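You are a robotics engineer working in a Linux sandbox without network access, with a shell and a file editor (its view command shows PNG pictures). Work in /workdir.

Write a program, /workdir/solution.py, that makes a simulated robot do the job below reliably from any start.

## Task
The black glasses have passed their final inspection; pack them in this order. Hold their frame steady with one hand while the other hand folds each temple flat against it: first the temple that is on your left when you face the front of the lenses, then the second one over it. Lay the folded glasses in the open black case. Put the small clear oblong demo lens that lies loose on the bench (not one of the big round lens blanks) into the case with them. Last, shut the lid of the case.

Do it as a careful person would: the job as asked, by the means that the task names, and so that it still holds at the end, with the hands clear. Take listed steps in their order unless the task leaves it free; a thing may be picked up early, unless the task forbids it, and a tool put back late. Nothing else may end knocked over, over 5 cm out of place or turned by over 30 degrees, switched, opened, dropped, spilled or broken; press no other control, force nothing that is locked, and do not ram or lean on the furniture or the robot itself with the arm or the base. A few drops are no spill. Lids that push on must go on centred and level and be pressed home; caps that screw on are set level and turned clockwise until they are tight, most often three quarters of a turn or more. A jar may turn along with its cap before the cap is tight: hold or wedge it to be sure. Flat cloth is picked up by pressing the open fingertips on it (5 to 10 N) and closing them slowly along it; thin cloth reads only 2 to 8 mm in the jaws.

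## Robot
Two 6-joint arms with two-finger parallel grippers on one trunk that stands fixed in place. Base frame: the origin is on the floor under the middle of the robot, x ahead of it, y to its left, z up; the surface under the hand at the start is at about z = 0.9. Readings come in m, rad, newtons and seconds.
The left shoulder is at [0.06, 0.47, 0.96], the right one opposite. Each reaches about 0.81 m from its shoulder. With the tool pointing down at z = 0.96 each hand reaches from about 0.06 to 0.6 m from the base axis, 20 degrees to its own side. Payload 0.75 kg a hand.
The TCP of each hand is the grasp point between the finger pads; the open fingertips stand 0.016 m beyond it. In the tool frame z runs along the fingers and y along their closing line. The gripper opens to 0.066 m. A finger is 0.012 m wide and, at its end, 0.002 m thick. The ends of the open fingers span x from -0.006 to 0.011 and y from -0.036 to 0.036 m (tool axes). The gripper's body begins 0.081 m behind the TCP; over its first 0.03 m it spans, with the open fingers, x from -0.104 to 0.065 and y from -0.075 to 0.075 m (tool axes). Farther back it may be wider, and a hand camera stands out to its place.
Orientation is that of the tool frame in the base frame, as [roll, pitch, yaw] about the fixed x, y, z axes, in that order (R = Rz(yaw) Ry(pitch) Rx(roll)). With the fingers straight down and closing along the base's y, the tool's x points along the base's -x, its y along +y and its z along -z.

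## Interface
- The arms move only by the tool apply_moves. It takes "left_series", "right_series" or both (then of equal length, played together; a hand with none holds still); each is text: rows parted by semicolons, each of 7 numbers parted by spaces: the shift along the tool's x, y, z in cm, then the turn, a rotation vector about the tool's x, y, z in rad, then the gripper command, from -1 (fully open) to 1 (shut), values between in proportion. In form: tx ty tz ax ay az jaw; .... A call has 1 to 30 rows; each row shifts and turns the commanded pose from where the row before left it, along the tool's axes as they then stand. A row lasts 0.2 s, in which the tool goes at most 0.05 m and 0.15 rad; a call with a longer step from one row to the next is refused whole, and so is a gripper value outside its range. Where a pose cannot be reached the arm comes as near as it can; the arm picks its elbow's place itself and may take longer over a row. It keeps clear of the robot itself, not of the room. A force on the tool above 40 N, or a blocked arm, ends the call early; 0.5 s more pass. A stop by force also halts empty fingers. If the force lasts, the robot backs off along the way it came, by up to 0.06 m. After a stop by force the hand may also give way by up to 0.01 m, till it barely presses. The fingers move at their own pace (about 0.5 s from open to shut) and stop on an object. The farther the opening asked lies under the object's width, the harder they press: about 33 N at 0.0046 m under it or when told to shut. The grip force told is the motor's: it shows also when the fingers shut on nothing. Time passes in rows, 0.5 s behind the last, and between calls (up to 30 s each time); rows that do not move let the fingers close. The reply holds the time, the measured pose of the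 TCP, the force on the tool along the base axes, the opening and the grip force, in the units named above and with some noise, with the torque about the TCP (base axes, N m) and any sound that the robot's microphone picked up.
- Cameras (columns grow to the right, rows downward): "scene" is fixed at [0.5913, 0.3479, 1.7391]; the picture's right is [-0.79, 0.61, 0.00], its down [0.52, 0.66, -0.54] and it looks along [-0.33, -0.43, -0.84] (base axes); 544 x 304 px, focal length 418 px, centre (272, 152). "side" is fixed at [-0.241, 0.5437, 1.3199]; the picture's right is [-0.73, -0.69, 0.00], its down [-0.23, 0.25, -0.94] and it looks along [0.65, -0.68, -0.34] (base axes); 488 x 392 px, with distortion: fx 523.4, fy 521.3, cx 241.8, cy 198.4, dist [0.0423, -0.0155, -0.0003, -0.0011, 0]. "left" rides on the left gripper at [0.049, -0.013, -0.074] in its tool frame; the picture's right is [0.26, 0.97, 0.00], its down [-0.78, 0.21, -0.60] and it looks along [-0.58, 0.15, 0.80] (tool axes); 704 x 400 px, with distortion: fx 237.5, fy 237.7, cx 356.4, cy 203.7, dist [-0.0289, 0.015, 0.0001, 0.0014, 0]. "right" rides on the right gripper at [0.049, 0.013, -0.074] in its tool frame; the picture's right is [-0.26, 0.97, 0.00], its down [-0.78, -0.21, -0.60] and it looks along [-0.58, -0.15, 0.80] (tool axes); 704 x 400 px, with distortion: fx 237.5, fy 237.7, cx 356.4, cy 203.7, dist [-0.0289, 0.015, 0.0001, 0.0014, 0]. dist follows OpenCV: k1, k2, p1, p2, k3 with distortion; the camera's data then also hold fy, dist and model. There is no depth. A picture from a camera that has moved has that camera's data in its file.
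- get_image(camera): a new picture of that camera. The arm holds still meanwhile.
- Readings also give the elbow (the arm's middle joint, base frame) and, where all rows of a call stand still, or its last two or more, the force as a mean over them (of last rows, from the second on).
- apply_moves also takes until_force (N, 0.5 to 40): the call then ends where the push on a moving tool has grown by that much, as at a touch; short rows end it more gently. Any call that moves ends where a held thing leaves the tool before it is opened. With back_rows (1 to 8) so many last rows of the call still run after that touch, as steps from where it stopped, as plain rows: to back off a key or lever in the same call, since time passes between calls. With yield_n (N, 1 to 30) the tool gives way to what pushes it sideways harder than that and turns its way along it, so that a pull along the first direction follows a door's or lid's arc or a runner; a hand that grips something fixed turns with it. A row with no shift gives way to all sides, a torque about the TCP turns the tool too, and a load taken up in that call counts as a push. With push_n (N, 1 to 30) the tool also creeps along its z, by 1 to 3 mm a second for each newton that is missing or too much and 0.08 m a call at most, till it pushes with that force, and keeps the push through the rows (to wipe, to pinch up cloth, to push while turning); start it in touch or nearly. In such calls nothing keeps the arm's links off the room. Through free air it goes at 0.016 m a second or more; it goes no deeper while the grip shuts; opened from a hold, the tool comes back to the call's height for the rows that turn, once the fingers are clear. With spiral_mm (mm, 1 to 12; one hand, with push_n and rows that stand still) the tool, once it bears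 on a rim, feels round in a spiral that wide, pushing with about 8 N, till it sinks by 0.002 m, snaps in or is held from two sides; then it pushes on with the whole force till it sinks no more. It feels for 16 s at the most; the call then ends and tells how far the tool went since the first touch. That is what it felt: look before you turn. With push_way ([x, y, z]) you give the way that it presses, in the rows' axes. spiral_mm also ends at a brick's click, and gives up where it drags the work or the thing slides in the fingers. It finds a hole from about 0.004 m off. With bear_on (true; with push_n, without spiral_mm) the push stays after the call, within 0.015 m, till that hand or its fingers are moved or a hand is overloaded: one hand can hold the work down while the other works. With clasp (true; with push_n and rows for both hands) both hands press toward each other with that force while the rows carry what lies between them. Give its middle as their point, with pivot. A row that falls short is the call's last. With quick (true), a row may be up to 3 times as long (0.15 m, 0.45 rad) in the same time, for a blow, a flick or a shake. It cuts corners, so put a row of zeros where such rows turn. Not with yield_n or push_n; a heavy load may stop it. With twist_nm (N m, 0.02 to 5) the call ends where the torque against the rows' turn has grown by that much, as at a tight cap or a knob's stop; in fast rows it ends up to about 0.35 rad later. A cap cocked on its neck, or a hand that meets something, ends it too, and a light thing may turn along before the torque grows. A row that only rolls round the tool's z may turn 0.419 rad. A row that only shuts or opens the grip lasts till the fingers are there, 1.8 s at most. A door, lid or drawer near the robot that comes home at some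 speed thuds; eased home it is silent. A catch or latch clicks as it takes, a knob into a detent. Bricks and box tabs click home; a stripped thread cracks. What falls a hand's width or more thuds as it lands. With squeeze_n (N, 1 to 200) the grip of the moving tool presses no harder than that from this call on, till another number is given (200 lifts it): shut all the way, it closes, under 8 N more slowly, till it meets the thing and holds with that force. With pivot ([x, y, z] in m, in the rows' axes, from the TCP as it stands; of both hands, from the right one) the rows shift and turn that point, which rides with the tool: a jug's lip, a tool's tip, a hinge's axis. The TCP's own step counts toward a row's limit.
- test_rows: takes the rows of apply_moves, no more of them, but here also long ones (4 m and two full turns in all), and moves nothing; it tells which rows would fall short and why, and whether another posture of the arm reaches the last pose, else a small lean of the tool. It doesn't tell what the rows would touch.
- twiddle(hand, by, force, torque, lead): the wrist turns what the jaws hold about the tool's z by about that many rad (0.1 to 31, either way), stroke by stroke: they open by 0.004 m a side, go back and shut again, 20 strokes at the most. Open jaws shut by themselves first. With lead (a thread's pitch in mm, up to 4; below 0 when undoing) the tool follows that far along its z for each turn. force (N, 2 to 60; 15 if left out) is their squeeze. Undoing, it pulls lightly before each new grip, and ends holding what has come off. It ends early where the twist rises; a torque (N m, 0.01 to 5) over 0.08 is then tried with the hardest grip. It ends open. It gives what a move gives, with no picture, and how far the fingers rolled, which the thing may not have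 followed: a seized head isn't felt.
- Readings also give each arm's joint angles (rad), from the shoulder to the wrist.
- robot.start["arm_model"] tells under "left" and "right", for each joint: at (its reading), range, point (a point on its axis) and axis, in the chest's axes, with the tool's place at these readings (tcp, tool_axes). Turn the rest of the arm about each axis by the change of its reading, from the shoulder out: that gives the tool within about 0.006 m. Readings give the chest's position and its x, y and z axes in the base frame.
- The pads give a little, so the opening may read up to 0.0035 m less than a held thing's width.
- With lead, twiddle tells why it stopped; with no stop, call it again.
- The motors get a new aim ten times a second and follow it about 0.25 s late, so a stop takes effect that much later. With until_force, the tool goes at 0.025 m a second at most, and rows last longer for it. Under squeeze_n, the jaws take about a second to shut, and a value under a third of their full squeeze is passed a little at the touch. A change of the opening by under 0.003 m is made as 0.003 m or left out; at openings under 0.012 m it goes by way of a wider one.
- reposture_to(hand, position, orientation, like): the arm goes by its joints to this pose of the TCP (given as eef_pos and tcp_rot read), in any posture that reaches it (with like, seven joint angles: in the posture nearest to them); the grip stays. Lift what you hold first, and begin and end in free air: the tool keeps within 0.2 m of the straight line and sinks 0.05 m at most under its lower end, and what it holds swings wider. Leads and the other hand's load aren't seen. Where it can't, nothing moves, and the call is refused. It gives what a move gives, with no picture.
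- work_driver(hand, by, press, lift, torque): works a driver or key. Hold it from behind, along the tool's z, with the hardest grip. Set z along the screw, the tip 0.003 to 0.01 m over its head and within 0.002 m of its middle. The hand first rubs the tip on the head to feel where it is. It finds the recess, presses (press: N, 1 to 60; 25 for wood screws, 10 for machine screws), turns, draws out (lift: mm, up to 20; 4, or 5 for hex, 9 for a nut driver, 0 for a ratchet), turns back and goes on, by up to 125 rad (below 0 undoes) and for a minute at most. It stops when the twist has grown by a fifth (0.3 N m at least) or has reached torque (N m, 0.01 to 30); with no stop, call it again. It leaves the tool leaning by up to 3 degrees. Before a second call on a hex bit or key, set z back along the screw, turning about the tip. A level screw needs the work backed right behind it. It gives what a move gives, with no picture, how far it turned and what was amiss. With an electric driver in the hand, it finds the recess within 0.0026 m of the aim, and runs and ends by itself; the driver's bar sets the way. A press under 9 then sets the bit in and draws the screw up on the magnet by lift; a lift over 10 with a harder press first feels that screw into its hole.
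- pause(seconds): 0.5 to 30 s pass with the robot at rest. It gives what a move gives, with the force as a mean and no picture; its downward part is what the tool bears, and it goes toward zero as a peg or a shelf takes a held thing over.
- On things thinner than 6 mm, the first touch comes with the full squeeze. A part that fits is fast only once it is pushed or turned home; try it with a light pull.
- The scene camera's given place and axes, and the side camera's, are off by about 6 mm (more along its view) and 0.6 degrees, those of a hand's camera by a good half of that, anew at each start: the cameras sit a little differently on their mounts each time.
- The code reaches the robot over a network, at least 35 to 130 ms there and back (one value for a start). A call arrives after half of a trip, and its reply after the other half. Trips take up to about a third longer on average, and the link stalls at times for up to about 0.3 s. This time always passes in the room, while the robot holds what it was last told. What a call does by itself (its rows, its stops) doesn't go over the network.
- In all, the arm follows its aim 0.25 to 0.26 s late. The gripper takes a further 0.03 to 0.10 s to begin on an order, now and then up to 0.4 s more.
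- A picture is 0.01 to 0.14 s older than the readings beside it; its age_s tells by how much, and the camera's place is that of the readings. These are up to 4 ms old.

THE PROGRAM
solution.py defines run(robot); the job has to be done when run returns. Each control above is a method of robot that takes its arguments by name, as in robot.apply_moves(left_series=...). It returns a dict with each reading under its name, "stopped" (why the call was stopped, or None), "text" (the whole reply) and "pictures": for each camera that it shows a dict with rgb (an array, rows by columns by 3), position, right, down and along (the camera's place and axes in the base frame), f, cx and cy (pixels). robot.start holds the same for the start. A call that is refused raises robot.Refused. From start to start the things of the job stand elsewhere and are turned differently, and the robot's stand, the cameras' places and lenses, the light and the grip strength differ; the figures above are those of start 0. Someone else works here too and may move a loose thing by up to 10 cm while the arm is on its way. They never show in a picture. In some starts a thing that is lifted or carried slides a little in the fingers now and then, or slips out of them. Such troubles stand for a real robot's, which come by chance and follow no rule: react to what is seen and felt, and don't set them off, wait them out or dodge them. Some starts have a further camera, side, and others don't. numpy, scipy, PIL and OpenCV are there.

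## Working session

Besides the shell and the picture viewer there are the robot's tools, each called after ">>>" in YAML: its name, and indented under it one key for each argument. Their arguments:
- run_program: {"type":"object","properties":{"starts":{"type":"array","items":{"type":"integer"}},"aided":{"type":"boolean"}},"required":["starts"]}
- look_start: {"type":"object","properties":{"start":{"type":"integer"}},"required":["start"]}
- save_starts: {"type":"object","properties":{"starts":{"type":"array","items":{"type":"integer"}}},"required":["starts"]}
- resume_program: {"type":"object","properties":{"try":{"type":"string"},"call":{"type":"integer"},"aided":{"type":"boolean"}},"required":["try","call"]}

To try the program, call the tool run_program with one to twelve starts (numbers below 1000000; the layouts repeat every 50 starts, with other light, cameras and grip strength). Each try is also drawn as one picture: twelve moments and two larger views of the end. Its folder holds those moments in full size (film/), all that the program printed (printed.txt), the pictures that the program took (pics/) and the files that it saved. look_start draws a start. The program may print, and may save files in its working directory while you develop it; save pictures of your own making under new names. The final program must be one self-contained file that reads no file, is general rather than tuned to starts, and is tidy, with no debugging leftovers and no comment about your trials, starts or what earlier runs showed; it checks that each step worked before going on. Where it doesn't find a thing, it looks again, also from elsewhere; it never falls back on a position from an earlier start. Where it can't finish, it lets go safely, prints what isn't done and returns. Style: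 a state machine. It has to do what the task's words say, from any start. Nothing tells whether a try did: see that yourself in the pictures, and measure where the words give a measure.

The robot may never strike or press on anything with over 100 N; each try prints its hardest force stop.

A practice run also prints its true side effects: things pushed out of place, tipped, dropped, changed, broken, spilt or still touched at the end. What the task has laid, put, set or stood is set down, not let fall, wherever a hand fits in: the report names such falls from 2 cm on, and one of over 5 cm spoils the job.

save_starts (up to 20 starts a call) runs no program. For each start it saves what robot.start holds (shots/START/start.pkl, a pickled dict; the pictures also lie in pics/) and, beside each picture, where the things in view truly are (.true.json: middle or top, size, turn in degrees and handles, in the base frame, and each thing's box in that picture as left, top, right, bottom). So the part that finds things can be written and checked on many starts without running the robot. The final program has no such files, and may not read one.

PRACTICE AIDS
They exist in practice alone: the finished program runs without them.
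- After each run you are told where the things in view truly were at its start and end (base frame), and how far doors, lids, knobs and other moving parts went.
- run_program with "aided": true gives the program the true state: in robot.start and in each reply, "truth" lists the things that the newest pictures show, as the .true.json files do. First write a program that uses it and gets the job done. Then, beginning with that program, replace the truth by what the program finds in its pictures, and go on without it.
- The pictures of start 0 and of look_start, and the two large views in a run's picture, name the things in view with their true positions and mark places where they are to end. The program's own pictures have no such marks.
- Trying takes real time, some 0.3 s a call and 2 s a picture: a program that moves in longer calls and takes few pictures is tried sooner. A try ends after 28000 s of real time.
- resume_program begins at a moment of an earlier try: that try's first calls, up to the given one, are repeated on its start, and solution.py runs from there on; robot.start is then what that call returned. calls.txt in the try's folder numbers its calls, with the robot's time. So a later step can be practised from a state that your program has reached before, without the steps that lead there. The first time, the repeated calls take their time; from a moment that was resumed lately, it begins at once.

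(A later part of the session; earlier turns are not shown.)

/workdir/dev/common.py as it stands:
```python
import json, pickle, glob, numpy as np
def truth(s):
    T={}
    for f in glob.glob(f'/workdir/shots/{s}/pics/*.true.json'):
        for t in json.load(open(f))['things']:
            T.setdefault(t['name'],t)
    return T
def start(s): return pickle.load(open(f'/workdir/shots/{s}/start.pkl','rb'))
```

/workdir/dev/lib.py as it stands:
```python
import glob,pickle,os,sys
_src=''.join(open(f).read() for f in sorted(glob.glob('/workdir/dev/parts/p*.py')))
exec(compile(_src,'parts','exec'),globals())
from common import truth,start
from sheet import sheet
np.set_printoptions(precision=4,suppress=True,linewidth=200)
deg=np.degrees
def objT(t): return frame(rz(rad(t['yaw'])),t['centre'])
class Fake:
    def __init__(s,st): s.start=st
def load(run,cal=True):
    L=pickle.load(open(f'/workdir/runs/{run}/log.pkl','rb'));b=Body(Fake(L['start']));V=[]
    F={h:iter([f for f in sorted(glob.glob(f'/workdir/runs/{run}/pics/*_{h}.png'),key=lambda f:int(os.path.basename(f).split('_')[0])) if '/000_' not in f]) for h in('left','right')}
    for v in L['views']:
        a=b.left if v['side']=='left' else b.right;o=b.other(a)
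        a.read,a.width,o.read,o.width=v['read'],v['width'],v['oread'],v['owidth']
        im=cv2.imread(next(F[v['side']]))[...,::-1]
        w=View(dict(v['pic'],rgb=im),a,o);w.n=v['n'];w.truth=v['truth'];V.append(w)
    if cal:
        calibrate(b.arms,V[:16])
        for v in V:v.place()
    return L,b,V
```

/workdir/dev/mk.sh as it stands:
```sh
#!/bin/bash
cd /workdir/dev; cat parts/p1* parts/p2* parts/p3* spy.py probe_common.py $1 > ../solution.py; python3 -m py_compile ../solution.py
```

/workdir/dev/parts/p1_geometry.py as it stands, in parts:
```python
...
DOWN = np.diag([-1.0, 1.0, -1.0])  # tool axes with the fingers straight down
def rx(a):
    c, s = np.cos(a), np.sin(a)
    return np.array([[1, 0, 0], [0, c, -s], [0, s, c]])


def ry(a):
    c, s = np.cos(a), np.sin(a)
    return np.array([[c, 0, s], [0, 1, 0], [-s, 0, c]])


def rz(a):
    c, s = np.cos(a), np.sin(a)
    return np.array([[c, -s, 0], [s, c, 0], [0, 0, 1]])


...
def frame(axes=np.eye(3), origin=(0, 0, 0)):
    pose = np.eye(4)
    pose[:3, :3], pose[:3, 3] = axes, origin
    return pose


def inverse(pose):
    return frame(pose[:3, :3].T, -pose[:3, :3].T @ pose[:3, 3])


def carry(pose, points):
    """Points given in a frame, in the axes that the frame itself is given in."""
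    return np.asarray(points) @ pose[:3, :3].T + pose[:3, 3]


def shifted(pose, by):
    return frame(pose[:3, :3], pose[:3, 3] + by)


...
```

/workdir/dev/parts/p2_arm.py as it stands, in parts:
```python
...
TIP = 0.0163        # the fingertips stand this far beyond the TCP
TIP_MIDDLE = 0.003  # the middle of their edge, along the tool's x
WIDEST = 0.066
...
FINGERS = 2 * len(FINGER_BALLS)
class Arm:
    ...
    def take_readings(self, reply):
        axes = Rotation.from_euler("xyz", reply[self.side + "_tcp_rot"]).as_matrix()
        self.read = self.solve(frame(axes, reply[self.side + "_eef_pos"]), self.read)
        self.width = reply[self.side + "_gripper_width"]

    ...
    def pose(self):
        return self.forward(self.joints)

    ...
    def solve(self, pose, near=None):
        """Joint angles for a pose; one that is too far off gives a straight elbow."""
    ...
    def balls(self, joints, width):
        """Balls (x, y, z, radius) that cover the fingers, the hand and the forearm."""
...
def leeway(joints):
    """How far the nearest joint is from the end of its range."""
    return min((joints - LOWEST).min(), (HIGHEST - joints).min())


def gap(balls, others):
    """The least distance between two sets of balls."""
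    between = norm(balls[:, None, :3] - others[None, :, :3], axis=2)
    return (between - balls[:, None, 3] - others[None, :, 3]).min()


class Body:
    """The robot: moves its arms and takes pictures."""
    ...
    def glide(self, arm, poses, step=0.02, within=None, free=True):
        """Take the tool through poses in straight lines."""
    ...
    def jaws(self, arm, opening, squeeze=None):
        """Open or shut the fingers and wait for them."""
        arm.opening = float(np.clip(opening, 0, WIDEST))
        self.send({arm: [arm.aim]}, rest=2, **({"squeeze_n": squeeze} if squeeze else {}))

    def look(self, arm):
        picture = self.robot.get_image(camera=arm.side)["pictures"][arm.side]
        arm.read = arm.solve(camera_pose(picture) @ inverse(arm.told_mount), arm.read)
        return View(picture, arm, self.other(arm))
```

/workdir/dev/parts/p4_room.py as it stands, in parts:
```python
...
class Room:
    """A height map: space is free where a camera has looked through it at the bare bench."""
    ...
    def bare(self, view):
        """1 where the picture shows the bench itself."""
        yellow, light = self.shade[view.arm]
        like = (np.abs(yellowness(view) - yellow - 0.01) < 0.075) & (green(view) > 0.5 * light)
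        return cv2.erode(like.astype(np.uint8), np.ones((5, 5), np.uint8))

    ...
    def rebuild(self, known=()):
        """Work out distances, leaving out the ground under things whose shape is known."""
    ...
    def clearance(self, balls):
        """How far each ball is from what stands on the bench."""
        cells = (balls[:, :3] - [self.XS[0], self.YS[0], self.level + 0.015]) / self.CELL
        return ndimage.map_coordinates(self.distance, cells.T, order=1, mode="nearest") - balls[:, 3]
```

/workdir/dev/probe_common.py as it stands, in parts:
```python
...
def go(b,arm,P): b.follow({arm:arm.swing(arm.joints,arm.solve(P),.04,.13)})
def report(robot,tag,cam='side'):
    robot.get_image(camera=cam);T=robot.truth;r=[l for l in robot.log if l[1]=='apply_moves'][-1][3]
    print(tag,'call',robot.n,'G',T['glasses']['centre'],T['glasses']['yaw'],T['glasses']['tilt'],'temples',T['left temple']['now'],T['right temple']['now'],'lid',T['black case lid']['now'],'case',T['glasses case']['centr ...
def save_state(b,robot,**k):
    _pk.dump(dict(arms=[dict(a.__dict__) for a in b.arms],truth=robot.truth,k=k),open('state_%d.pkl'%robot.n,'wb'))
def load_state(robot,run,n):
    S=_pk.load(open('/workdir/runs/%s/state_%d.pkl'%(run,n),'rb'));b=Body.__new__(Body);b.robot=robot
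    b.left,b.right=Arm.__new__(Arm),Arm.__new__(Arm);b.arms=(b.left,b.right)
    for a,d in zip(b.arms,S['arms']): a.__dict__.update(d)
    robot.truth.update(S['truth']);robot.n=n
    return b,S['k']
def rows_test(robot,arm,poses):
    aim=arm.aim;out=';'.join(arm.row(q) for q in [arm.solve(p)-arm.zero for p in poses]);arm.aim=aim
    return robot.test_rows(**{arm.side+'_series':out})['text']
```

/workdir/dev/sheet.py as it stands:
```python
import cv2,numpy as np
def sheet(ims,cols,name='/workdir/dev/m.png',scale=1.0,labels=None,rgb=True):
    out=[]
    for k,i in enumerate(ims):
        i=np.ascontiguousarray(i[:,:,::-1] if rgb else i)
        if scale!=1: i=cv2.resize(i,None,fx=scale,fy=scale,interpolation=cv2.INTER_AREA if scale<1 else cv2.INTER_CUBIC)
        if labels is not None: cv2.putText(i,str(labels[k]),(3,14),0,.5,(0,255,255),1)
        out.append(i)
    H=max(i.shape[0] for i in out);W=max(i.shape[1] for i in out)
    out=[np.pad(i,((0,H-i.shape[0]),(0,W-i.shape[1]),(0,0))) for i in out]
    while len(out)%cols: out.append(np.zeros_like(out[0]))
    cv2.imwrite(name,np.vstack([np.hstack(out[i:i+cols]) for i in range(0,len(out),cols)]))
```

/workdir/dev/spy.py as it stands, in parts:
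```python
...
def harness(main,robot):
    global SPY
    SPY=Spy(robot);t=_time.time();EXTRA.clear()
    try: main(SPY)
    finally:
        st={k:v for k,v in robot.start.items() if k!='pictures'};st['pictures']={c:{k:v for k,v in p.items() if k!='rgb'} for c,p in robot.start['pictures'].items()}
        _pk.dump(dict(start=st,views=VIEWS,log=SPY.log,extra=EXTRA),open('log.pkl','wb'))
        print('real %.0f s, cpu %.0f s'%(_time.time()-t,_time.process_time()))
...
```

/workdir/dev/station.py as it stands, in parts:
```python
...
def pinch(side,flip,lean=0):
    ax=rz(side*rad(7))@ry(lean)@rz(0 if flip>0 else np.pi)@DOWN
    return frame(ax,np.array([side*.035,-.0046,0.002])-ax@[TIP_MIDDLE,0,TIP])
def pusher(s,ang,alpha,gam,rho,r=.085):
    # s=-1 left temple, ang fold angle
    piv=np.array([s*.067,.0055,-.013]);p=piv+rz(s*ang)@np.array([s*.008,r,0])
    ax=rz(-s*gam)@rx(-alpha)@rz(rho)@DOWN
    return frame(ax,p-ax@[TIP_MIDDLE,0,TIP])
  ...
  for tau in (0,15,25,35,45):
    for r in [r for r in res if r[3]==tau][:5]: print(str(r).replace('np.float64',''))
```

View /workdir/dev/m.png

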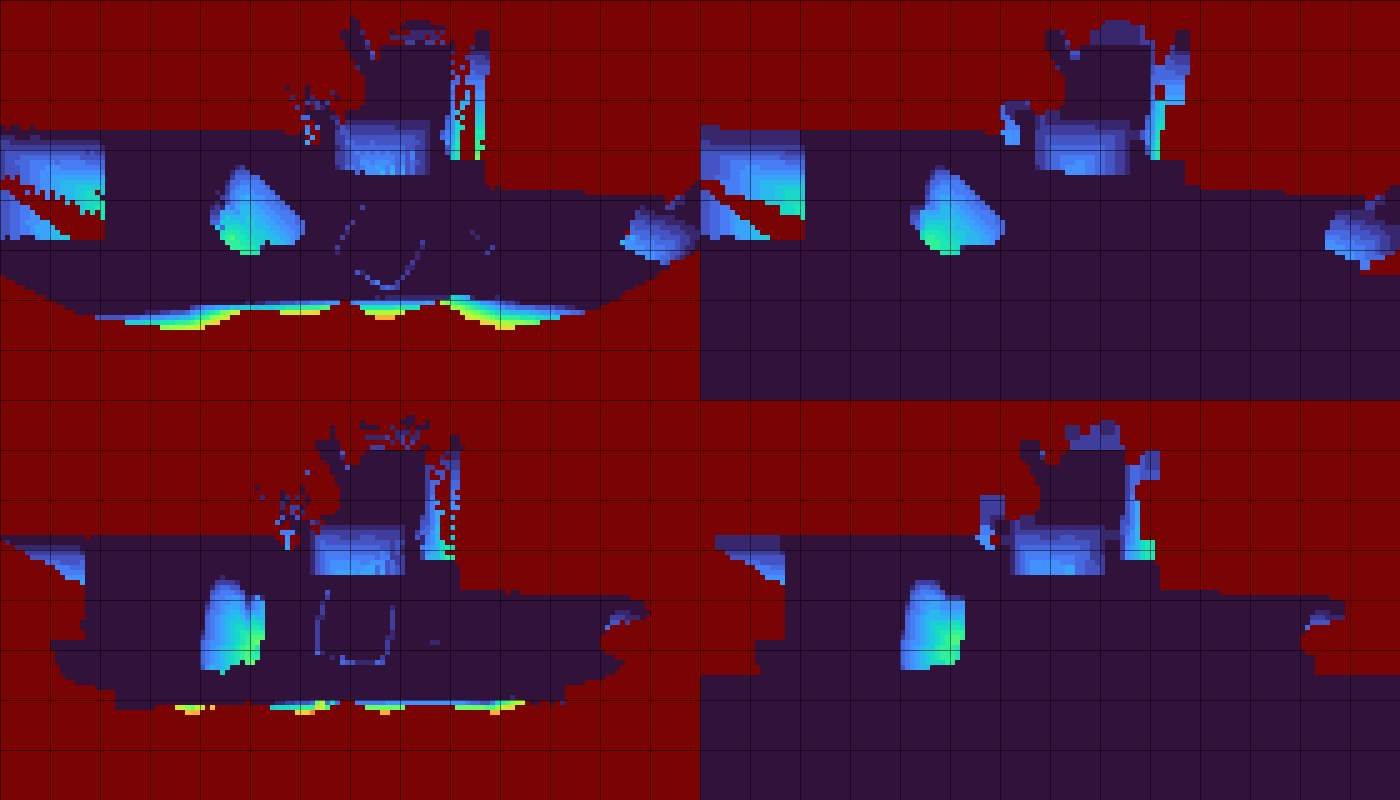

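```bash
cd /workdir/dev; sed -i 's/(green(view) > 0.5 \* light)/(green(view) > 0.4 * light)/' parts/p4_room.py; cat > station2.py <<'EOF'
from station import *
Lg,b,V=load('007_start0');room=Room(V[:16],.9);L,R=b.arms
for n in (49,50,53):
    r=Lg['log'][n][3];R.take_readings(r);B=R.balls(R.joints,0);print(room.clearance(B).round(3)[-9:])
T=truth(0);C=objT(T['glasses case'])
room.rebuild([carry(C,[[x,y,0] for x in(-.07,0,.07) for y in(-.02,.02,.06,.09)])])
res=[]
for side,flip,tau,psi,x,y in itertools.product((-1,),(-1,1),(25,35,45),(135,150,165,180),(.32,),(0,.04)):
    G=frame(rz(rad(psi))@rx(rad(tau)),[x,y,.95]);H=G@pinch(side,flip);q=L.solve(H)
    if leeway(q)<.1: continue
    hb=L.balls(q,.004);out=[]
    for s in(-1,1):
        best=(-1,)
        for alpha,gam,rho in itertools.product((70,85),(10,25,40),(90,)):
            g=1;lo=1;lw=1;near=None;cl=1
            for ang,bk in((-15,.06),(-15,0),(30,0),(60,0),(89,0),(89,.06)):
                P=G@pusher(s,rad(ang),rad(alpha),rad(gam),rad(rho));P=shifted(P,-bk*P[:3,2])
                near=R.solve(P,near);B=R.balls(near,0)
                g=min(g,gap(B[FINGERS:],hb),gap(B,hb[FINGERS:]));lo=min(lo,(B[:,2]-B[:,3]).min()-.9);lw=min(lw,leeway(near));cl=min(cl,room.clearance(B).min())
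            sc=min(g,lo+.01,cl-.02) if lw>.05 else -1
            best=max(best,(round(sc,3),round(g,3),round(lo,3),round(cl,3),round(lw,2),alpha,gam,rho))
        out.append(best)
    res.append((min(o[0] for o in out),side,flip,tau,psi,x,y,round(leeway(q),2),out))
res.sort(reverse=True)
for r in res[:22]: print(str(r).replace('np.float64',''))
EOF
python3 station2.py
```

```text
[0.029 0.072 0.061 0.049 0.038 0.045 0.056 0.083 0.123]
[-0.008 -0.011 -0.03  -0.035 -0.035 -0.028 -0.035 -0.004  0.05 ]
[-0.005 -0.009 -0.028 -0.035 -0.035 -0.028 -0.032 -0.     0.054]
((0.047), -1, -1, 45, 150, 0.32, 0.04, (0.64), [((0.047), (0.047), (0.049), (0.093), (0.08), 85, 10, 90), ((0.052), (0.052), (0.048), (0.177), (0.46), 85, 25, 90)])
((0.047), -1, -1, 45, 150, 0.32, 0, (0.54), [((0.047), (0.047), (0.049), (0.073), (0.13), 85, 10, 90), ((0.052), (0.052), (0.048), (0.171), (0.41), 85, 25, 90)])
((0.041), -1, 1, 45, 135, 0.32, 0.04, (0.11), [((0.041), (0.041), (0.048), (0.101), (0.11), 85, 25, 90), ((0.049), (0.049), (0.049), (0.183), (0.42), 85, 10, 90)])
((0.04), -1, -1, 45, 135, 0.32, 0.04, (0.48), [((0.04), (0.04), (0.048), (0.101), (0.11), 85, 25, 90), ((0.052), (0.052), (0.048), (0.185), (0.56), 85, 25, 90)])
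((0.04), -1, -1, 45, 135, 0.32, 0, (0.36), [((0.04), (0.04), (0.048), (0.086), (0.11), 85, 25, 90), ((0.052), (0.052), (0.048), (0.179), (0.62), 85, 25, 90)])
((0.039), -1, -1, 45, 165, 0.32, 0.04, (0.66), [((0.039), (0.047), (0.049), (0.059), (0.33), 85, 10, 90), ((0.052), (0.052), (0.048), (0.168), (0.21), 85, 25, 90)])
((0.036), -1, -1, 35, 150, 0.32, 0.04, (0.64), [((0.036), (0.04), (0.026), (0.056), (0.22), 85, 25, 90), ((0.036), (0.052), (0.026), (0.178), (0.34), 85, 25, 90)])
((0.03), -1, -1, 35, 165, 0.32, 0.04, (0.71), [((0.036), (0.047), (0.033), (0.056), (0.17), 85, 10, 90), ((0.03), (0.03), (0.044), (0.172), (0.55), 70, 40, 90)])
((0.025), -1, -1, 35, 135, 0.32, 0.04, (0.51), [((0.025), (0.026), (0.015), (0.072), (0.26), 85, 40, 90), ((0.043), (0.049), (0.033), (0.184), (0.29), 85, 10, 90)])
((0.025), -1, -1, 35, 135, 0.32, 0, (0.32), [((0.025), (0.026), (0.015), (0.059), (0.31), 85, 40, 90), ((0.043), (0.049), (0.033), (0.178), (0.24), 85, 10, 90)])
((0.021), -1, 1, 25, 165, 0.32, 0.04, (0.1), [((0.021), (0.021), (0.042), (0.06), (0.22), 70, 10, 90), ((0.023), (0.023), (0.028), (0.172), (0.4), 70, 40, 90)])
((0.021), -1, -1, 45, 180, 0.32, 0.04, (0.41), [((0.021), (0.021), (0.05), (0.062), (0.16), 70, 10, 90), ((0.049), (0.056), (0.039), (0.165), (0.17), 85, 40, 90)])
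((0.021), -1, -1, 45, 180, 0.32, 0, (0.39), [((0.021), (0.021), (0.05), (0.041), (0.41), 70, 10, 90), ((0.049), (0.056), (0.039), (0.158), (0.12), 85, 40, 90)])
((0.021), -1, -1, 45, 165, 0.32, 0, (0.65), [((0.021), (0.021), (0.05), (0.059), (0.38), 70, 10, 90), ((0.052), (0.052), (0.048), (0.163), (0.14), 85, 25, 90)])
((0.021), -1, -1, 35, 165, 0.32, 0, (0.66), [((0.021), (0.021), (0.046), (0.043), (0.41), 70, 10, 90), ((0.03), (0.03), (0.044), (0.165), (0.49), 70, 40, 90)])
((0.021), -1, -1, 35, 150, 0.32, 0, (0.53), [((0.021), (0.021), (0.046), (0.075), (0.12), 70, 10, 90), ((0.036), (0.052), (0.026), (0.171), (0.3), 85, 25, 90)])
((0.021), -1, -1, 25, 165, 0.32, 0.04, (0.72), [((0.021), (0.021), (0.042), (0.06), (0.22), 70, 10, 90), ((0.03), (0.03), (0.028), (0.172), (0.4), 70, 40, 90)])
((0.019), -1, 1, 35, 180, 0.32, 0.04, (0.15), [((0.019), (0.021), (0.046), (0.039), (0.6), 70, 10, 90), ((0.025), (0.05), (0.015), (0.164), (0.07), 85, 40, 90)])
((0.019), -1, -1, 35, 180, 0.32, 0.04, (0.51), [((0.019), (0.021), (0.046), (0.039), (0.6), 70, 10, 90), ((0.03), (0.03), (0.044), (0.165), (0.29), 70, 40, 90)])
((0.016), -1, -1, 25, 150, 0.32, 0.04, (0.62), [((0.016), (0.016), (0.037), (0.059), (0.26), 70, 25, 90), ((0.03), (0.03), (0.028), (0.179), (0.67), 70, 40, 90)])
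((0.016), -1, -1, 25, 150, 0.32, 0, (0.49), [((0.016), (0.016), (0.037), (0.04), (0.28), 70, 25, 90), ((0.03), (0.03), (0.028), (0.172), (0.64), 70, 40, 90)])
((0.008), -1, 1, 25, 165, 0.32, 0, (0.18), [((0.008), (0.021), (0.042), (0.028), (0.23), 70, 10, 90), ((0.023), (0.023), (0.028), (0.165), (0.35), 70, 40, 90)])
```

```bash
cd /workdir/dev; ls ../runs/007_start0; cat > probe5.py <<'EOF'
def main(robot):
    b,k=load_state(robot,'007_start0',42);L,R=b.arms;H=k['H']
    S=frame(rz(rad(155))@rx(rad(40)),[.32,0.03,.95])
    b.glide(L,[shifted(L.pose,[0,0,.04])],step=.01)
    b.glide(L,[S@H],within=.002);b.look(L);report(robot,'station');S=L.pose@inverse(H);save_state(b,robot,H=H)
    for s in(-1,1):
        f=lambda ang:S@pusher(s,rad(ang),rad(82),rad(20 if s<0 else 25),rad(90))
        back=lambda p,d:shifted(p,-d*p[:3,2])
        R.opening=0
        go(b,R,back(f(-15),.07));b.look(R)
        print(rows_test(robot,R,[f(a) for a in range(-15,95,5)])[:400])
        b.glide(R,[f(-15)],within=.002);b.look(R);report(robot,'pre %d'%s)
        for a0,a1 in((-15,30),(30,60),(60,75),(75,85),(85,92)):
            b.glide(R,[f(a) for a in np.linspace(a0,a1,int((a1-a0)/6)+2)[1:]],free=False);b.look(R);report(robot,'swept %d %d'%(s,a1))
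        b.look(L)
        b.glide(R,[back(f(89),.06)]);b.look(R);report(robot,'after %d'%s,'scene')
        b.glide(R,[back(f(89),.16)]);b.look(R)
    save_state(b,robot,H=H)
def run(robot): harness(main,robot)
EOF
./mk.sh probe5.py
```

```text
calls.txt
film
film.png
log.pkl
pics
printed.txt
solution.py
state_24.pkl
state_42.pkl
state_49.pkl
```

>>> resume_program:
  try: "007_start0"
  call: 42
  aided: true

```text
start 0: the program ran to its end; ended at 94 s after 62 calls; force stops 0; side effects: glasses is still touched; picture: runs/008_start0/film.png
truly, at the start (base frame, m): glasses middle [0.298, -0.034, 0.918], turned -123.0 degrees; left temple middle [0.396, -0.014, 0.907], turned to 0.0 degrees (shut 0.0, open 89.0); right temple middle [0.32, -0.131, 0.907], turned to 0.0 degrees (shut 0.0, open 89.0); black glasses case top [0.423, 0.155, 0.903], turned 46.0 degrees; demo lens middle [0.364, -0.273, 0.902], turned -154.0 degrees; glasses case middle [0.422, 0.156, 0.915], turned 46.0 degrees; black case lid middle [0.368, 0.209, 0.946], turned to 138.0 degrees (shut 0.0, open 138.0); spray button middle [0.57, 0.064, 0.982], slid to -0.0 (shut 0.0, open 0.005); lens spray middle [0.57, 0.064, 0.938], turned -90.0 degrees; lens envelope middle [0.547, -0.12, 0.9], turned -92.0 degrees; lens envelope middle [0.548, -0.028, 0.9], turned -92.0 degrees; lid middle [0.656, 0.0, 1.037], turned -82.0 degrees; precision screwdriver middle [0.609, 0.022, 0.904], turned -29.0 degrees; rinse bottle middle [0.656, 0.0, 0.97], turned -82.0 degrees
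truly, at the end (base frame, m): glasses middle [0.326, 0.026, 0.942], turned 153.0 degrees; left temple middle [0.321, 0.012, 0.939], turned to 89.0 degrees (shut 0.0, open 89.0); right temple middle [0.312, 0.006, 0.946], turned to 78.8 degrees (shut 0.0, open 89.0); black glasses case top [0.423, 0.155, 0.903], turned 46.0 degrees; demo lens middle [0.364, -0.273, 0.902], turned -154.0 degrees; glasses case middle [0.422, 0.156, 0.915], turned 46.0 degrees; black case lid middle [0.368, 0.209, 0.946], turned to 138.0 degrees (shut 0.0, open 138.0); lens envelope middle [0.548, -0.028, 0.9], turned -92.0 degrees; lens spray middle [0.57, 0.064, 0.938], turned -90.0 degrees; spray button middle [0.57, 0.064, 0.982], slid to -0.0 (shut 0.0, open 0.005); lens envelope middle [0.547, -0.12, 0.9], turned -92.0 degrees; precision screwdriver middle [0.609, 0.022, 0.904], turned -29.0 degrees; rinse bottle middle [0.656, 0.0, 0.97], turned -82.0 degrees; pliers middle [0.633, -0.222, 0.905], turned -106.0 degrees; backing strip middle [0.634, -0.246, 0.9], turned -94.0 degrees; pliers handle middle [0.639, -0.245, 0.905], turned to 0.0 degrees (shut 0.0, open 30.0)
truly, parts that move: left temple turns from 0 (shut) to 89 (open) degrees: 0 at the start, 0 to 89 on the way, 89 at the end; right temple turns from 0 (shut) to 89 (open) degrees: 0 at the start, 0 to 81.8 on the way, 78.8 at the end; black case lid turns from 0 (shut) to 138 (open) degrees: 138 at the start, 138 to 138 on the way, 138 at the end; spray button slides from 0 (shut) to 5 (open) mm: -0 at the start, -0 to -0 on the way, -0 at the end; pliers handle turns from 0 (shut) to 30 (open) degrees: 0 at the start, 0 to 0 on the way, 0 at the end
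station call 46 G [0.326, 0.027, 0.945] 153.0 39 temples 0.1 0.1 lid 138.0 case [0.422, 0.156, 0.915] 0 lens [0.364, -0.273, 0.902] 0 w 0.0071 0.0 33.0
every row is in reach
pre -1 call 55 G [0.327, 0.027, 0.944] 153.0 39 temples 0.1 0.1 lid 138.0 case [0.422, 0.156, 0.915] 0 lens [0.364, -0.273, 0.902] 0 w 0.0071 0.0 33.4
swept -1 30 call 58 G [0.327, 0.027, 0.944] 153.0 39 temples 31.8 0.0 lid 138.0 case [0.422, 0.156, 0.915] 0 lens [0.364, -0.273, 0.902] 0 w 0.0071 0.0 33.3
swept -1 60 call 61 G [0.327, 0.027, 0.944] 153.0 39 temples 59.4 0.0 lid 138.0 case [0.422, 0.156, 0.915] 0 lens [0.364, -0.273, 0.902] 0 w 0.0071 0.0 32.8
swept -1 75 call 64 G [0.327, 0.027, 0.944] 153.0 39 temples 73.3 0.0 lid 138.0 case [0.422, 0.156, 0.915] 0 lens [0.364, -0.273, 0.902] 0 w 0.0071 0.0 32.7
swept -1 85 call 67 G [0.327, 0.027, 0.944] 153.0 39 temples 82.9 0.0 lid 138.0 case [0.422, 0.156, 0.915] 0 lens [0.364, -0.273, 0.902] 0 w 0.0071 0.0 33.0
swept -1 92 call 70 G [0.327, 0.027, 0.944] 153.0 39 temples 88.9 0.0 lid 138.0 case [0.422, 0.156, 0.915] 0 lens [0.364, -0.273, 0.902] 0 w 0.0071 0.0 33.0
after -1 call 74 G [0.327, 0.027, 0.944] 153.0 39 temples 89.0 0.0 lid 138.0 case [0.422, 0.156, 0.915] 0 lens [0.364, -0.273, 0.902] 0 w 0.0071 0.0 32.8
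every row is in reach
pre 1 call 83 G [0.327, 0.027, 0.943] 153.0 39 temples 89.0 -0.0 lid 138.0 case [0.422, 0.156, 0.915] 0 lens [0.364, -0.273, 0.902] 0 w 0.0071 0.0 33.4
swept 1 30 call 86 G [0.327, 0.027, 0.943] 153.0 39 temples 89.0 24.4 lid 138.0 case [0.422, 0.156, 0.915] 0 lens [0.364, -0.273, 0.902] 0 w 0.0071 0.0 32.5
swept 1 60 call 89 G [0.327, 0.027, 0.943] 153.0 39 temples 89.0 54.6 lid 138.0 case [0.422, 0.156, 0.915] 0 lens [0.364, -0.273, 0.902] 0 w 0.0071 0.0 33.6
swept 1 75 call 92 G [0.327, 0.027, 0.942] 153.0 39 temples 89.0 63.4 lid 138.0 case [0.422, 0.156, 0.915] 0 lens [0.364, -0.273, 0.902] 0 w 0.0071 0.0 33.3
swept 1 85 call 95 G [0.327, 0.027, 0.942] 153.0 38 temples 89.0 73.9 lid 138.0 case [0.422, 0.156, 0.915] 0 lens [0.364, -0.273, 0.902] 0 w 0.0071 0.0 33.0
swept 1 92 call 98 G [0.327, 0.027, 0.942] 153.0 38 temples 89.0 81.7 lid 138.0 case [0.422, 0.156, 0.915] 0 lens [0.364, -0.273, 0.902] 0 w 0.0071 0.0 33.2
after 1 call 102 G [0.326, 0.026, 0.942] 152.0 38 temples 89.0 78.8 lid 138.0 case [0.422, 0.156, 0.915] 0 lens [0.364, -0.273, 0.902] 0 w 0.0071 0.0 33.0
real 79 s, cpu 1 s
```

```bash
cd /workdir/dev; python3 - <<'EOF'
from lib import *
F=sorted(glob.glob('../runs/008_start0/pics/*_right.png'))+sorted(glob.glob('../runs/008_start0/pics/*_left.png'))
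print([os.path.basename(f) for f in F])
F=[f for f in F if '/000_' not in f]
sel=[0,1,2,4,6,7,8,9,10,12,14,15,16,17,18,20]
sheet([cv2.imread(F[i])[:260,100:600] for i in sel],4,scale=.8,rgb=False,labels=[os.path.basename(F[i]) for i in sel])
EOF
```

```text
['058_right.png', '064_right.png', '067_right.png', '071_right.png', '074_right.png', '077_right.png', '080_right.png', '085_right.png', '088_right.png', '092_right.png', '096_right.png', '099_right.png', '102_right.png', '106_right.png', '109_right.png', '112_right.png', '116_right.png', '119_right.png', '053_left.png', '082_left.png', '114_left.png']
```

View /workdir/dev/m.png

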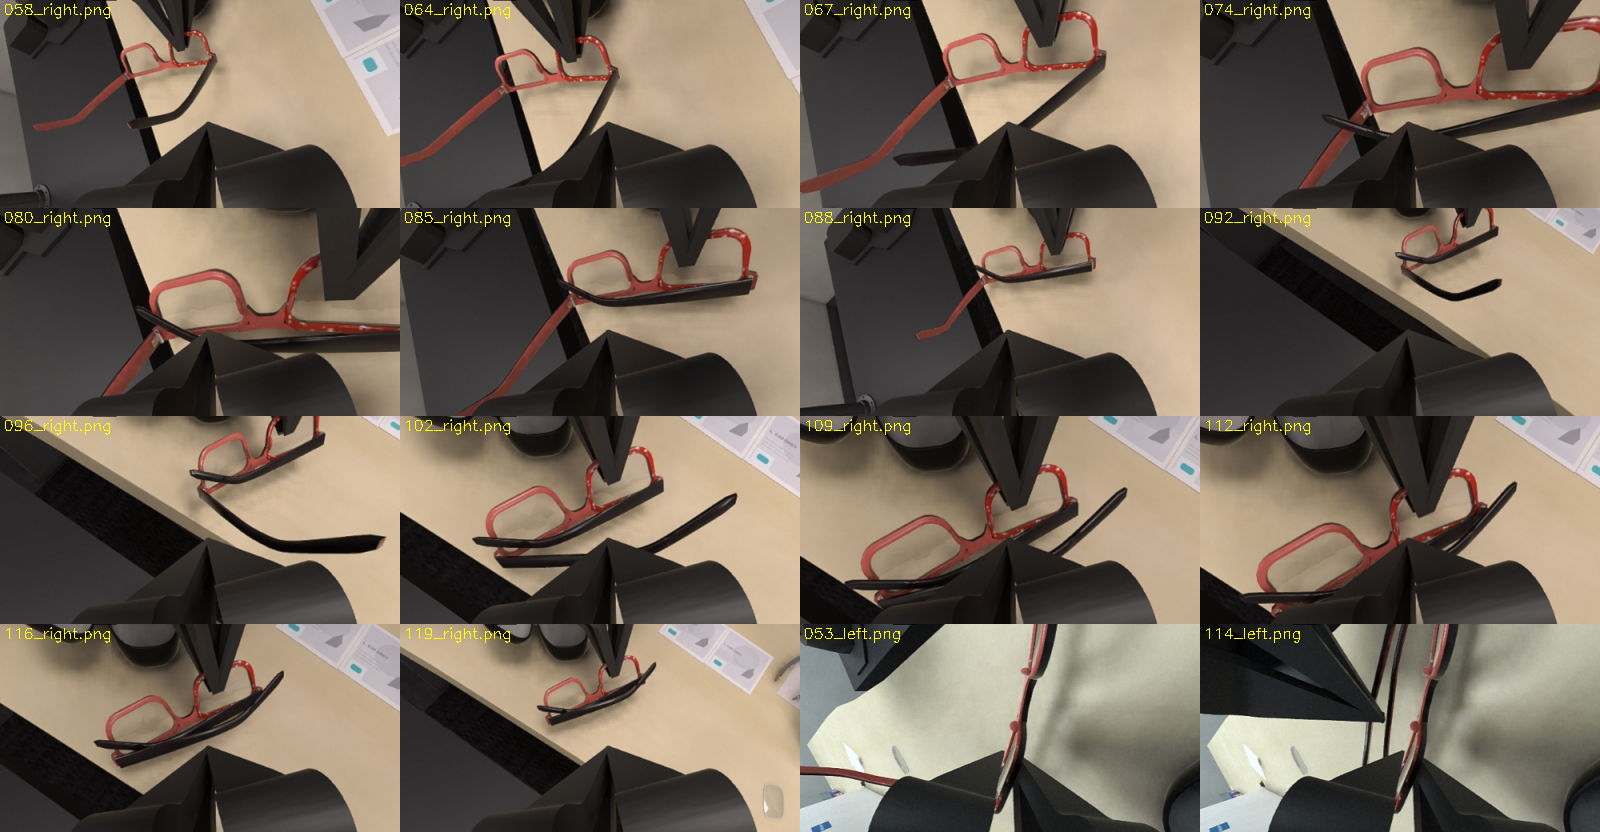

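```bash
cd /workdir/dev; ls ../runs/008_start0 ../runs/008_start0/film; tail -3 ../runs/008_start0/calls.txt; python3 - <<'EOF'
from lib import *
a=cv2.imread('../runs/008_start0/film.png');print(a.shape)
b=cv2.imread('../start0/pics/000_left.png');c=cv2.imread('../start0/pics/000_side.png')
sheet([a[600:,:640],a[600:,640:],b,c],2,rgb=False,scale=1.2)
EOF
```

```text
../runs/008_start0:
calls.txt
film
film.png
log.pkl
pics
printed.txt
solution.py
state_104.pkl
state_46.pkl

../runs/008_start0/film:
00_0s.png
01_12s.png
02_20s.png
03_32s.png
04_37s.png
05_51s.png
06_56s.png
07_67s.png
08_68s.png
09_82s.png
10_88s.png
11_94s.png
102 92.5 s get_image
103 94.2 s apply_moves
104 94.3 s get_image
(1000, 1280, 3)
```

View /workdir/dev/m.png

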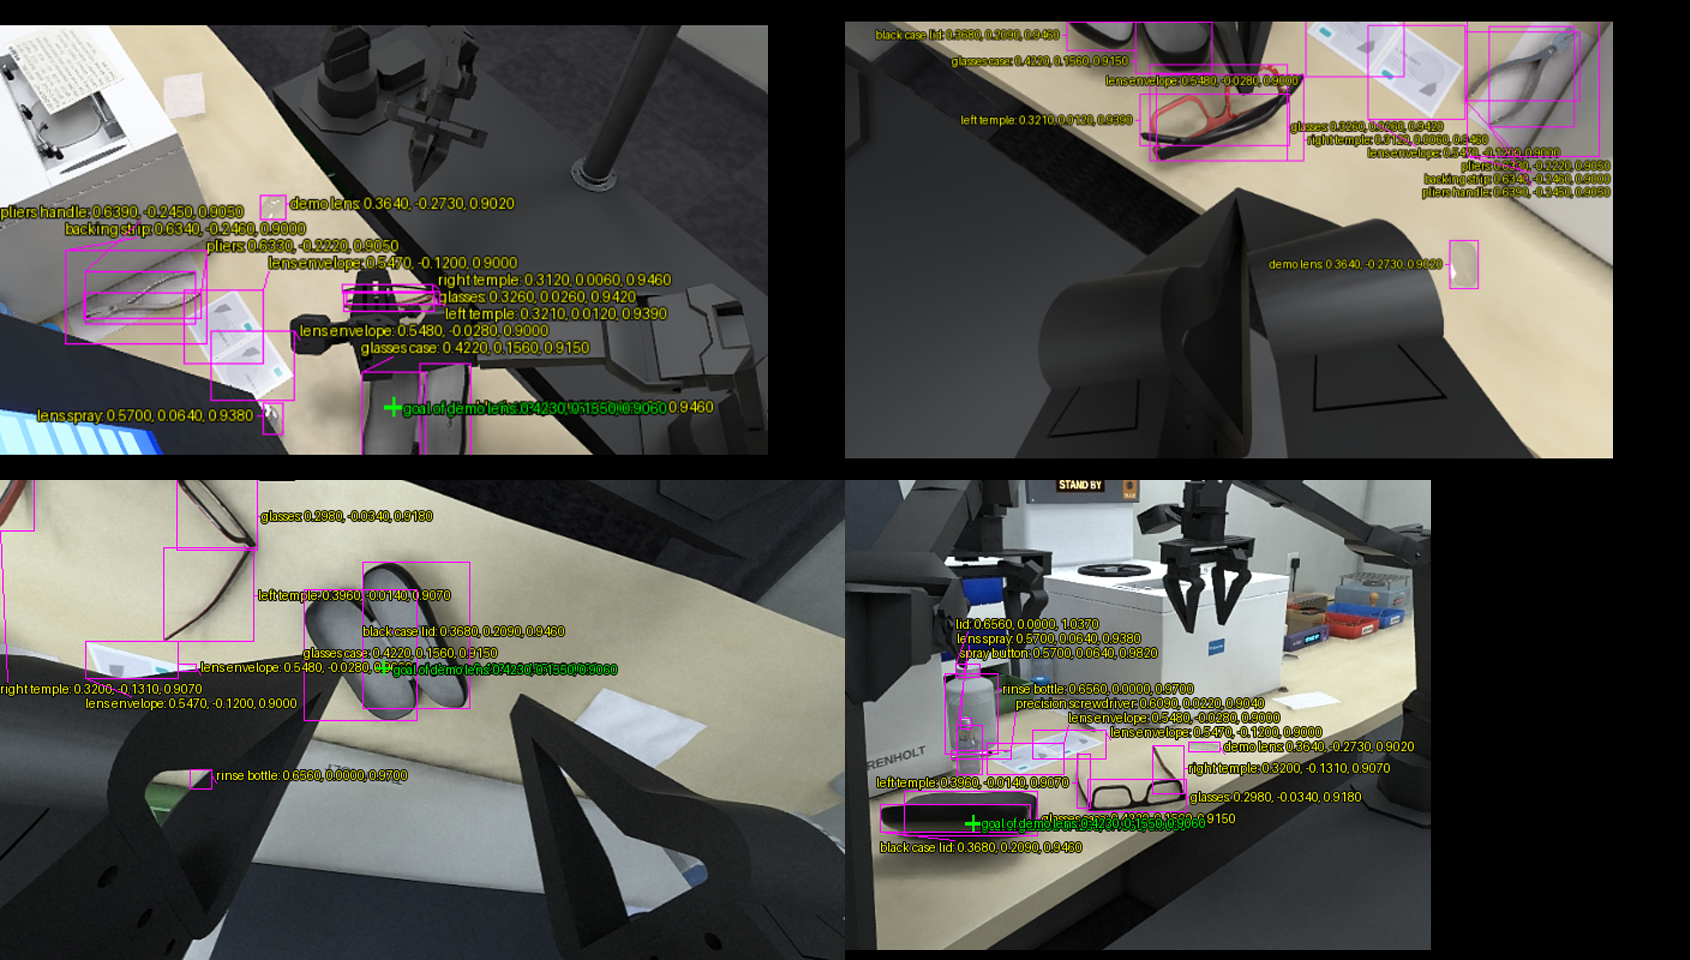

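```bash
cd /workdir/dev; cat > probe5.py <<'EOF'
def main(robot):
    b,k=load_state(robot,'008_start0',104);L,R=b.arms;H=k['H'];S=L.pose@inverse(H)
    f=lambda ang:S@pusher(1,rad(ang),rad(82),rad(25),rad(90));back=lambda p,d:shifted(p,-d*p[:3,2])
    b.glide(R,[back(f(80),.03),f(80)]);report(robot,'80')
    for a in(92,100,108):
        b.glide(R,[f(a)],free=False);b.look(L);report(robot,str(a))
    b.glide(R,[shifted(R.pose,.05*S[:3,1])]);b.look(L);report(robot,'after')
    go(b,R,frame(DOWN,[.3,-.25,1.08]))
    C=objT(robot.truth['glasses case'])
    opts=[C@frame(rz(a),[0,-.011*np.cos(a),.903+.018+.003-.915])@H for a in(0,np.pi)]
    P=max(opts,key=lambda p:leeway(L.solve(p)));print([leeway(L.solve(p)) for p in opts])
    b.glide(L,[shifted(L.pose,[0,0,.09])]);go(b,L,shifted(P,[0,0,.09]));b.look(L)
    b.glide(L,[shifted(P,[0,0,.045])],within=.002);b.look(L);report(robot,'over case')
    b.glide(L,[shifted(P,[0,0,.01])],step=.01,within=.002);b.look(L);report(robot,'in case')
    b.glide(L,[P],step=.005,free=False);b.look(L);report(robot,'down');print(L.pose[:3,3]-P[:3,3])
    b.jaws(L,.018);b.look(L);report(robot,'released')
    b.glide(L,[shifted(P,[0,0,.06])],step=.015);b.jaws(L,WIDEST);b.look(L);report(robot,'up')
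    Gc=P@inverse(H);save_state(b,robot,Gc=Gc)
    b.glide(L,[shifted(P,[0,0.05,.14])]);b.look(L)
    def edge(T,k,tilt=0):
        ax=T[:3,:3]@rz(k*np.pi/2)@ry(tilt)@DOWN
        return frame(ax,np.array([T[0,3],T[1,3],.9003])-ax@[TIP_MIDDLE,0,TIP])
    T=objT(robot.truth['demo lens']);k=max((0,2),key=lambda k:edge(T,k)[0,0]);P=edge(T,k)
    R.opening=.05;go(b,R,shifted(P,[0,0,.08]));b.look(R);b.glide(R,[shifted(P,[0,0,.02])],within=.002);b.look(R)
    b.glide(R,[shifted(P,[0,0,-.004])],step=.006,free=False);b.look(R);report(robot,'at lens');print(R.pose[:3,3]-P[:3,3])
    b.jaws(R,0,squeeze=12);b.jaws(R,0);b.look(R);report(robot,'lens gripped')
    b.glide(R,[shifted(P,[0,0,.025])],step=.01);b.look(R);report(robot,'lens lifted')
    Q=frame(P[:3,:3],[.33,-.01,P[2,3]]);b.glide(R,[shifted(Q,[0,0,.025])]);b.glide(R,[shifted(Q,[0,0,-.003])],step=.006,free=False);report(robot,'lens down')
    b.jaws(R,.05);report(robot,'lens released');b.glide(R,[shifted(Q,[0,0,.08])]);b.look(R);go(b,R,frame(DOWN,[.3,-.25,1.08]));report(robot,'relay')
    save_state(b,robot,Gc=Gc)
    T=objT(robot.truth['demo lens']);k=max((1,3),key=lambda k:leeway(L.solve(edge(T,k))));P=edge(T,k)
    L.opening=WIDEST;go(b,L,shifted(P,[0,0,.08]));b.look(L);b.glide(L,[shifted(P,[0,0,.02])],within=.002);b.look(L)
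    b.glide(L,[shifted(P,[0,0,-.004])],step=.006,free=False);b.look(L);report(robot,'at lens');print(L.pose[:3,3]-P[:3,3])
    b.jaws(L,0,squeeze=12);b.jaws(L,0);b.look(L);report(robot,'lens gripped')
    b.glide(L,[shifted(P,[0,0,.1])],step=.015);b.look(L);report(robot,'lens lifted')
    T=Gc@frame(np.eye(3),[0,.02,0]);k=max((1,3),key=lambda k:leeway(L.solve(edge(T,k))));Q=shifted(edge(T,k),[0,0,.016])
    go(b,L,shifted(Q,[0,0,.085]));b.look(L);b.glide(L,[shifted(Q,[0,0,.035])],within=.002);b.look(L);save_state(b,robot,Gc=Gc)
    b.glide(L,[Q],step=.008,free=False);b.look(L);report(robot,'lens in')
    b.jaws(L,WIDEST);b.look(L);report(robot,'lens released');b.glide(L,[shifted(Q,[0,0,.1])]);b.look(L);report(robot,'up')
    save_state(b,robot,Gc=Gc)
def run(robot): harness(main,robot)
EOF
./mk.sh probe5.py
```

```text
(no output)
```

>>> resume_program:
  try: "008_start0"
  call: 104
  aided: true

```text
start 0: the program crashed; ended at 138 s after 42 calls; force stops 0; side effects: none; picture: runs/009_start0/film.png
truly, at the start (base frame, m): glasses middle [0.298, -0.034, 0.918], turned -123.0 degrees; left temple middle [0.396, -0.014, 0.907], turned to 0.0 degrees (shut 0.0, open 89.0); right temple middle [0.32, -0.131, 0.907], turned to 0.0 degrees (shut 0.0, open 89.0); black glasses case top [0.423, 0.155, 0.903], turned 46.0 degrees; demo lens middle [0.364, -0.273, 0.902], turned -154.0 degrees; glasses case middle [0.422, 0.156, 0.915], turned 46.0 degrees; black case lid middle [0.368, 0.209, 0.946], turned to 138.0 degrees (shut 0.0, open 138.0); spray button middle [0.57, 0.064, 0.982], slid to -0.0 (shut 0.0, open 0.005); lens spray middle [0.57, 0.064, 0.938], turned -90.0 degrees; lens envelope middle [0.547, -0.12, 0.9], turned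 -92.0 degrees; lens envelope middle [0.548, -0.028, 0.9], turned -92.0 degrees; lid middle [0.656, 0.0, 1.037], turned -82.0 degrees; precision screwdriver middle [0.609, 0.022, 0.904], turned -29.0 degrees; rinse bottle middle [0.656, 0.0, 0.97], turned -82.0 degrees
truly, at the end (base frame, m): glasses middle [0.416, 0.164, 0.921], turned -137.0 degrees; left temple middle [0.425, 0.157, 0.91], turned to 89.0 degrees (shut 0.0, open 89.0); right temple middle [0.424, 0.151, 0.91], turned to 85.2 degrees (shut 0.0, open 89.0); demo lens middle [0.364, -0.273, 0.902], turned -154.0 degrees; glasses case middle [0.422, 0.156, 0.915], turned 46.0 degrees; black case lid middle [0.368, 0.209, 0.946], turned to 138.0 degrees (shut 0.0, open 138.0); spray button middle [0.57, 0.064, 0.982], slid to -0.0 (shut 0.0, open 0.005); lens envelope middle [0.547, -0.12, 0.9], turned -92.0 degrees; lens spray middle [0.57, 0.064, 0.938], turned -90.0 degrees; backing strip middle [0.634, -0.246, 0.9], turned -94.0 degrees; pliers handle middle [0.639, -0.245, 0.905], turned to 0.0 degrees (shut 0.0, open 30.0); pliers middle [0.633, -0.222, 0.905], turned -106.0 degrees; precision screwdriver middle [0.609, 0.022, 0.904], turned -29.0 degrees; lid middle [0.656, 0.0, 1.037], turned -82.0 degrees; lens envelope middle [0.548, -0.028, 0.9], turned -92.0 degrees; order card middle [0.541, -0.517, 1.148], turned -89.0 degrees
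truly, parts that move: left temple turns from 0 (shut) to 89 (open) degrees: 0 at the start, 0 to 89 on the way, 89 at the end; right temple turns from 0 (shut) to 89 (open) degrees: 0 at the start, 0 to 85.3 on the way, 85.2 at the end; black case lid turns from 0 (shut) to 138 (open) degrees: 138 at the start, 138 to 138 on the way, 138 at the end; spray button slides from 0 (shut) to 5 (open) mm: -0 at the start, -0 to -0 on the way, -0 at the end; pliers handle turns from 0 (shut) to 30 (open) degrees: 0 at the start, 0 to 0 on the way, 0 at the end
80 call 106 G [0.327, 0.026, 0.942] 153.0 38 temples 89.0 78.9 lid 138.0 case [0.422, 0.156, 0.915] 0 lens [0.364, -0.273, 0.902] 0 w 0.0071 0.0 32.8
92 call 109 G [0.33, 0.029, 0.94] 153.0 38 temples 89.0 85.2 lid 138.0 case [0.422, 0.156, 0.915] 0 lens [0.364, -0.273, 0.902] 0 w 0.0071 0.0 33.0
100 call 112 G [0.336, 0.036, 0.936] 152.0 36 temples 89.0 85.3 lid 138.0 case [0.422, 0.156, 0.915] 0 lens [0.364, -0.273, 0.902] 0 w 0.0071 0.0 33.6
108 call 115 G [0.342, 0.042, 0.931] 150.0 33 temples 89.0 85.3 lid 138.0 case [0.422, 0.156, 0.915] 0 lens [0.364, -0.273, 0.902] 0 w 0.0073 0.0 33.2
after call 118 G [0.327, 0.028, 0.937] 152.0 37 temples 89.0 85.2 lid 138.0 case [0.422, 0.156, 0.915] 0 lens [0.364, -0.273, 0.902] 0 w 0.0071 0.0 33.0
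[np.float64(0.642512653979757), np.float64(0.7363495123984731)]
over case call 128 G [0.415, 0.164, 0.965] -137.0 3 temples 89.0 85.2 lid 138.0 case [0.422, 0.156, 0.915] 0 lens [0.364, -0.273, 0.902] 0 w 0.0071 0.0 33.4
in case call 131 G [0.416, 0.164, 0.93] -138.0 3 temples 89.0 85.2 lid 138.0 case [0.422, 0.156, 0.915] 0 lens [0.364, -0.273, 0.902] 0 w 0.0071 0.0 33.0
down call 134 G [0.416, 0.163, 0.922] -137.0 1 temples 89.0 85.2 lid 138.0 case [0.422, 0.156, 0.915] 0 lens [0.364, -0.273, 0.902] 0 w 0.0071 0.0 32.7
[ 0.0014 -0.0009  0.0002]
released call 137 G [0.416, 0.164, 0.921] -137.0 0 temples 89.0 85.2 lid 138.0 case [0.422, 0.156, 0.915] 0 lens [0.364, -0.273, 0.902] 0 w 0.0181 0.0 0.0
up call 141 G [0.416, 0.164, 0.921] -137.0 0 temples 89.0 85.2 lid 138.0 case [0.422, 0.156, 0.915] 0 lens [0.364, -0.273, 0.902] 0 w 0.0659 0.0 0.0
real 48 s, cpu 1 s
Traceback (most recent call last):
  File "solution.py", line 628, in run
    def run(robot): harness(main,robot)
                    ~~~~~~~^^^^^^^^^^^^
  File "solution.py", line 544, in harness
    try: main(SPY)
         ~~~~^^^^^
  File "solution.py", line 611, in main
    R.opening=.05;go(b,R,shifted(P,[0,0,.08]));b.look(R);b.glide(R,[shifted(P,[0,0,.02])],within=.002);b.look(R)
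                                                         ~~~~~~~^^^^^^^^^^^^^^^^^^^^^^^^^^^^^^^^^^^^^^
  File "solution.py", line 326, in glide
    raise Setback(f"the {arm.side} arm cannot go that way")
<run_path>.Setback: the right arm cannot go that way
```

```bash
cd /workdir/dev; ls ../runs/009_start0; python3 - <<'EOF'
from lib import *
b=Body(Fake(start(0)));R=b.right
for k in range(4):
    ax=rz(rad(-154))@rz(k*np.pi/2)@DOWN;q=R.solve(frame(ax,[.364,-.273,.916]));B=R.balls(q,.05);print(k,q,leeway(q),B[:,0].max())
F=sorted(glob.glob('../runs/009_start0/pics/*_left.png'))
F=[f for f in F if '/000_' not in f]
sheet([cv2.imread(f) for f in F[:12]],4,scale=.6,rgb=False,labels=[os.path.basename(f) for f in F])
EOF
```

```text
calls.txt
film
film.png
log.pkl
pics
printed.txt
solution.py
state_141.pkl
0 [ 0.5751  0.1165  1.921   0.      1.1041 -3.0203] -0.09031025755898225 0.41463852722321637
1 [0.5751 0.1165 1.921  0.     1.1041 1.6921] 0.7740717993001127 0.4262566945669425
2 [0.5751 0.1165 1.921  0.     1.1041 0.1213] 0.7740717993001127 0.4358153166930493
3 [ 0.5751  0.1165  1.921   0.      1.1041 -1.4495] 0.7740717993001127 0.4227497253926299
```

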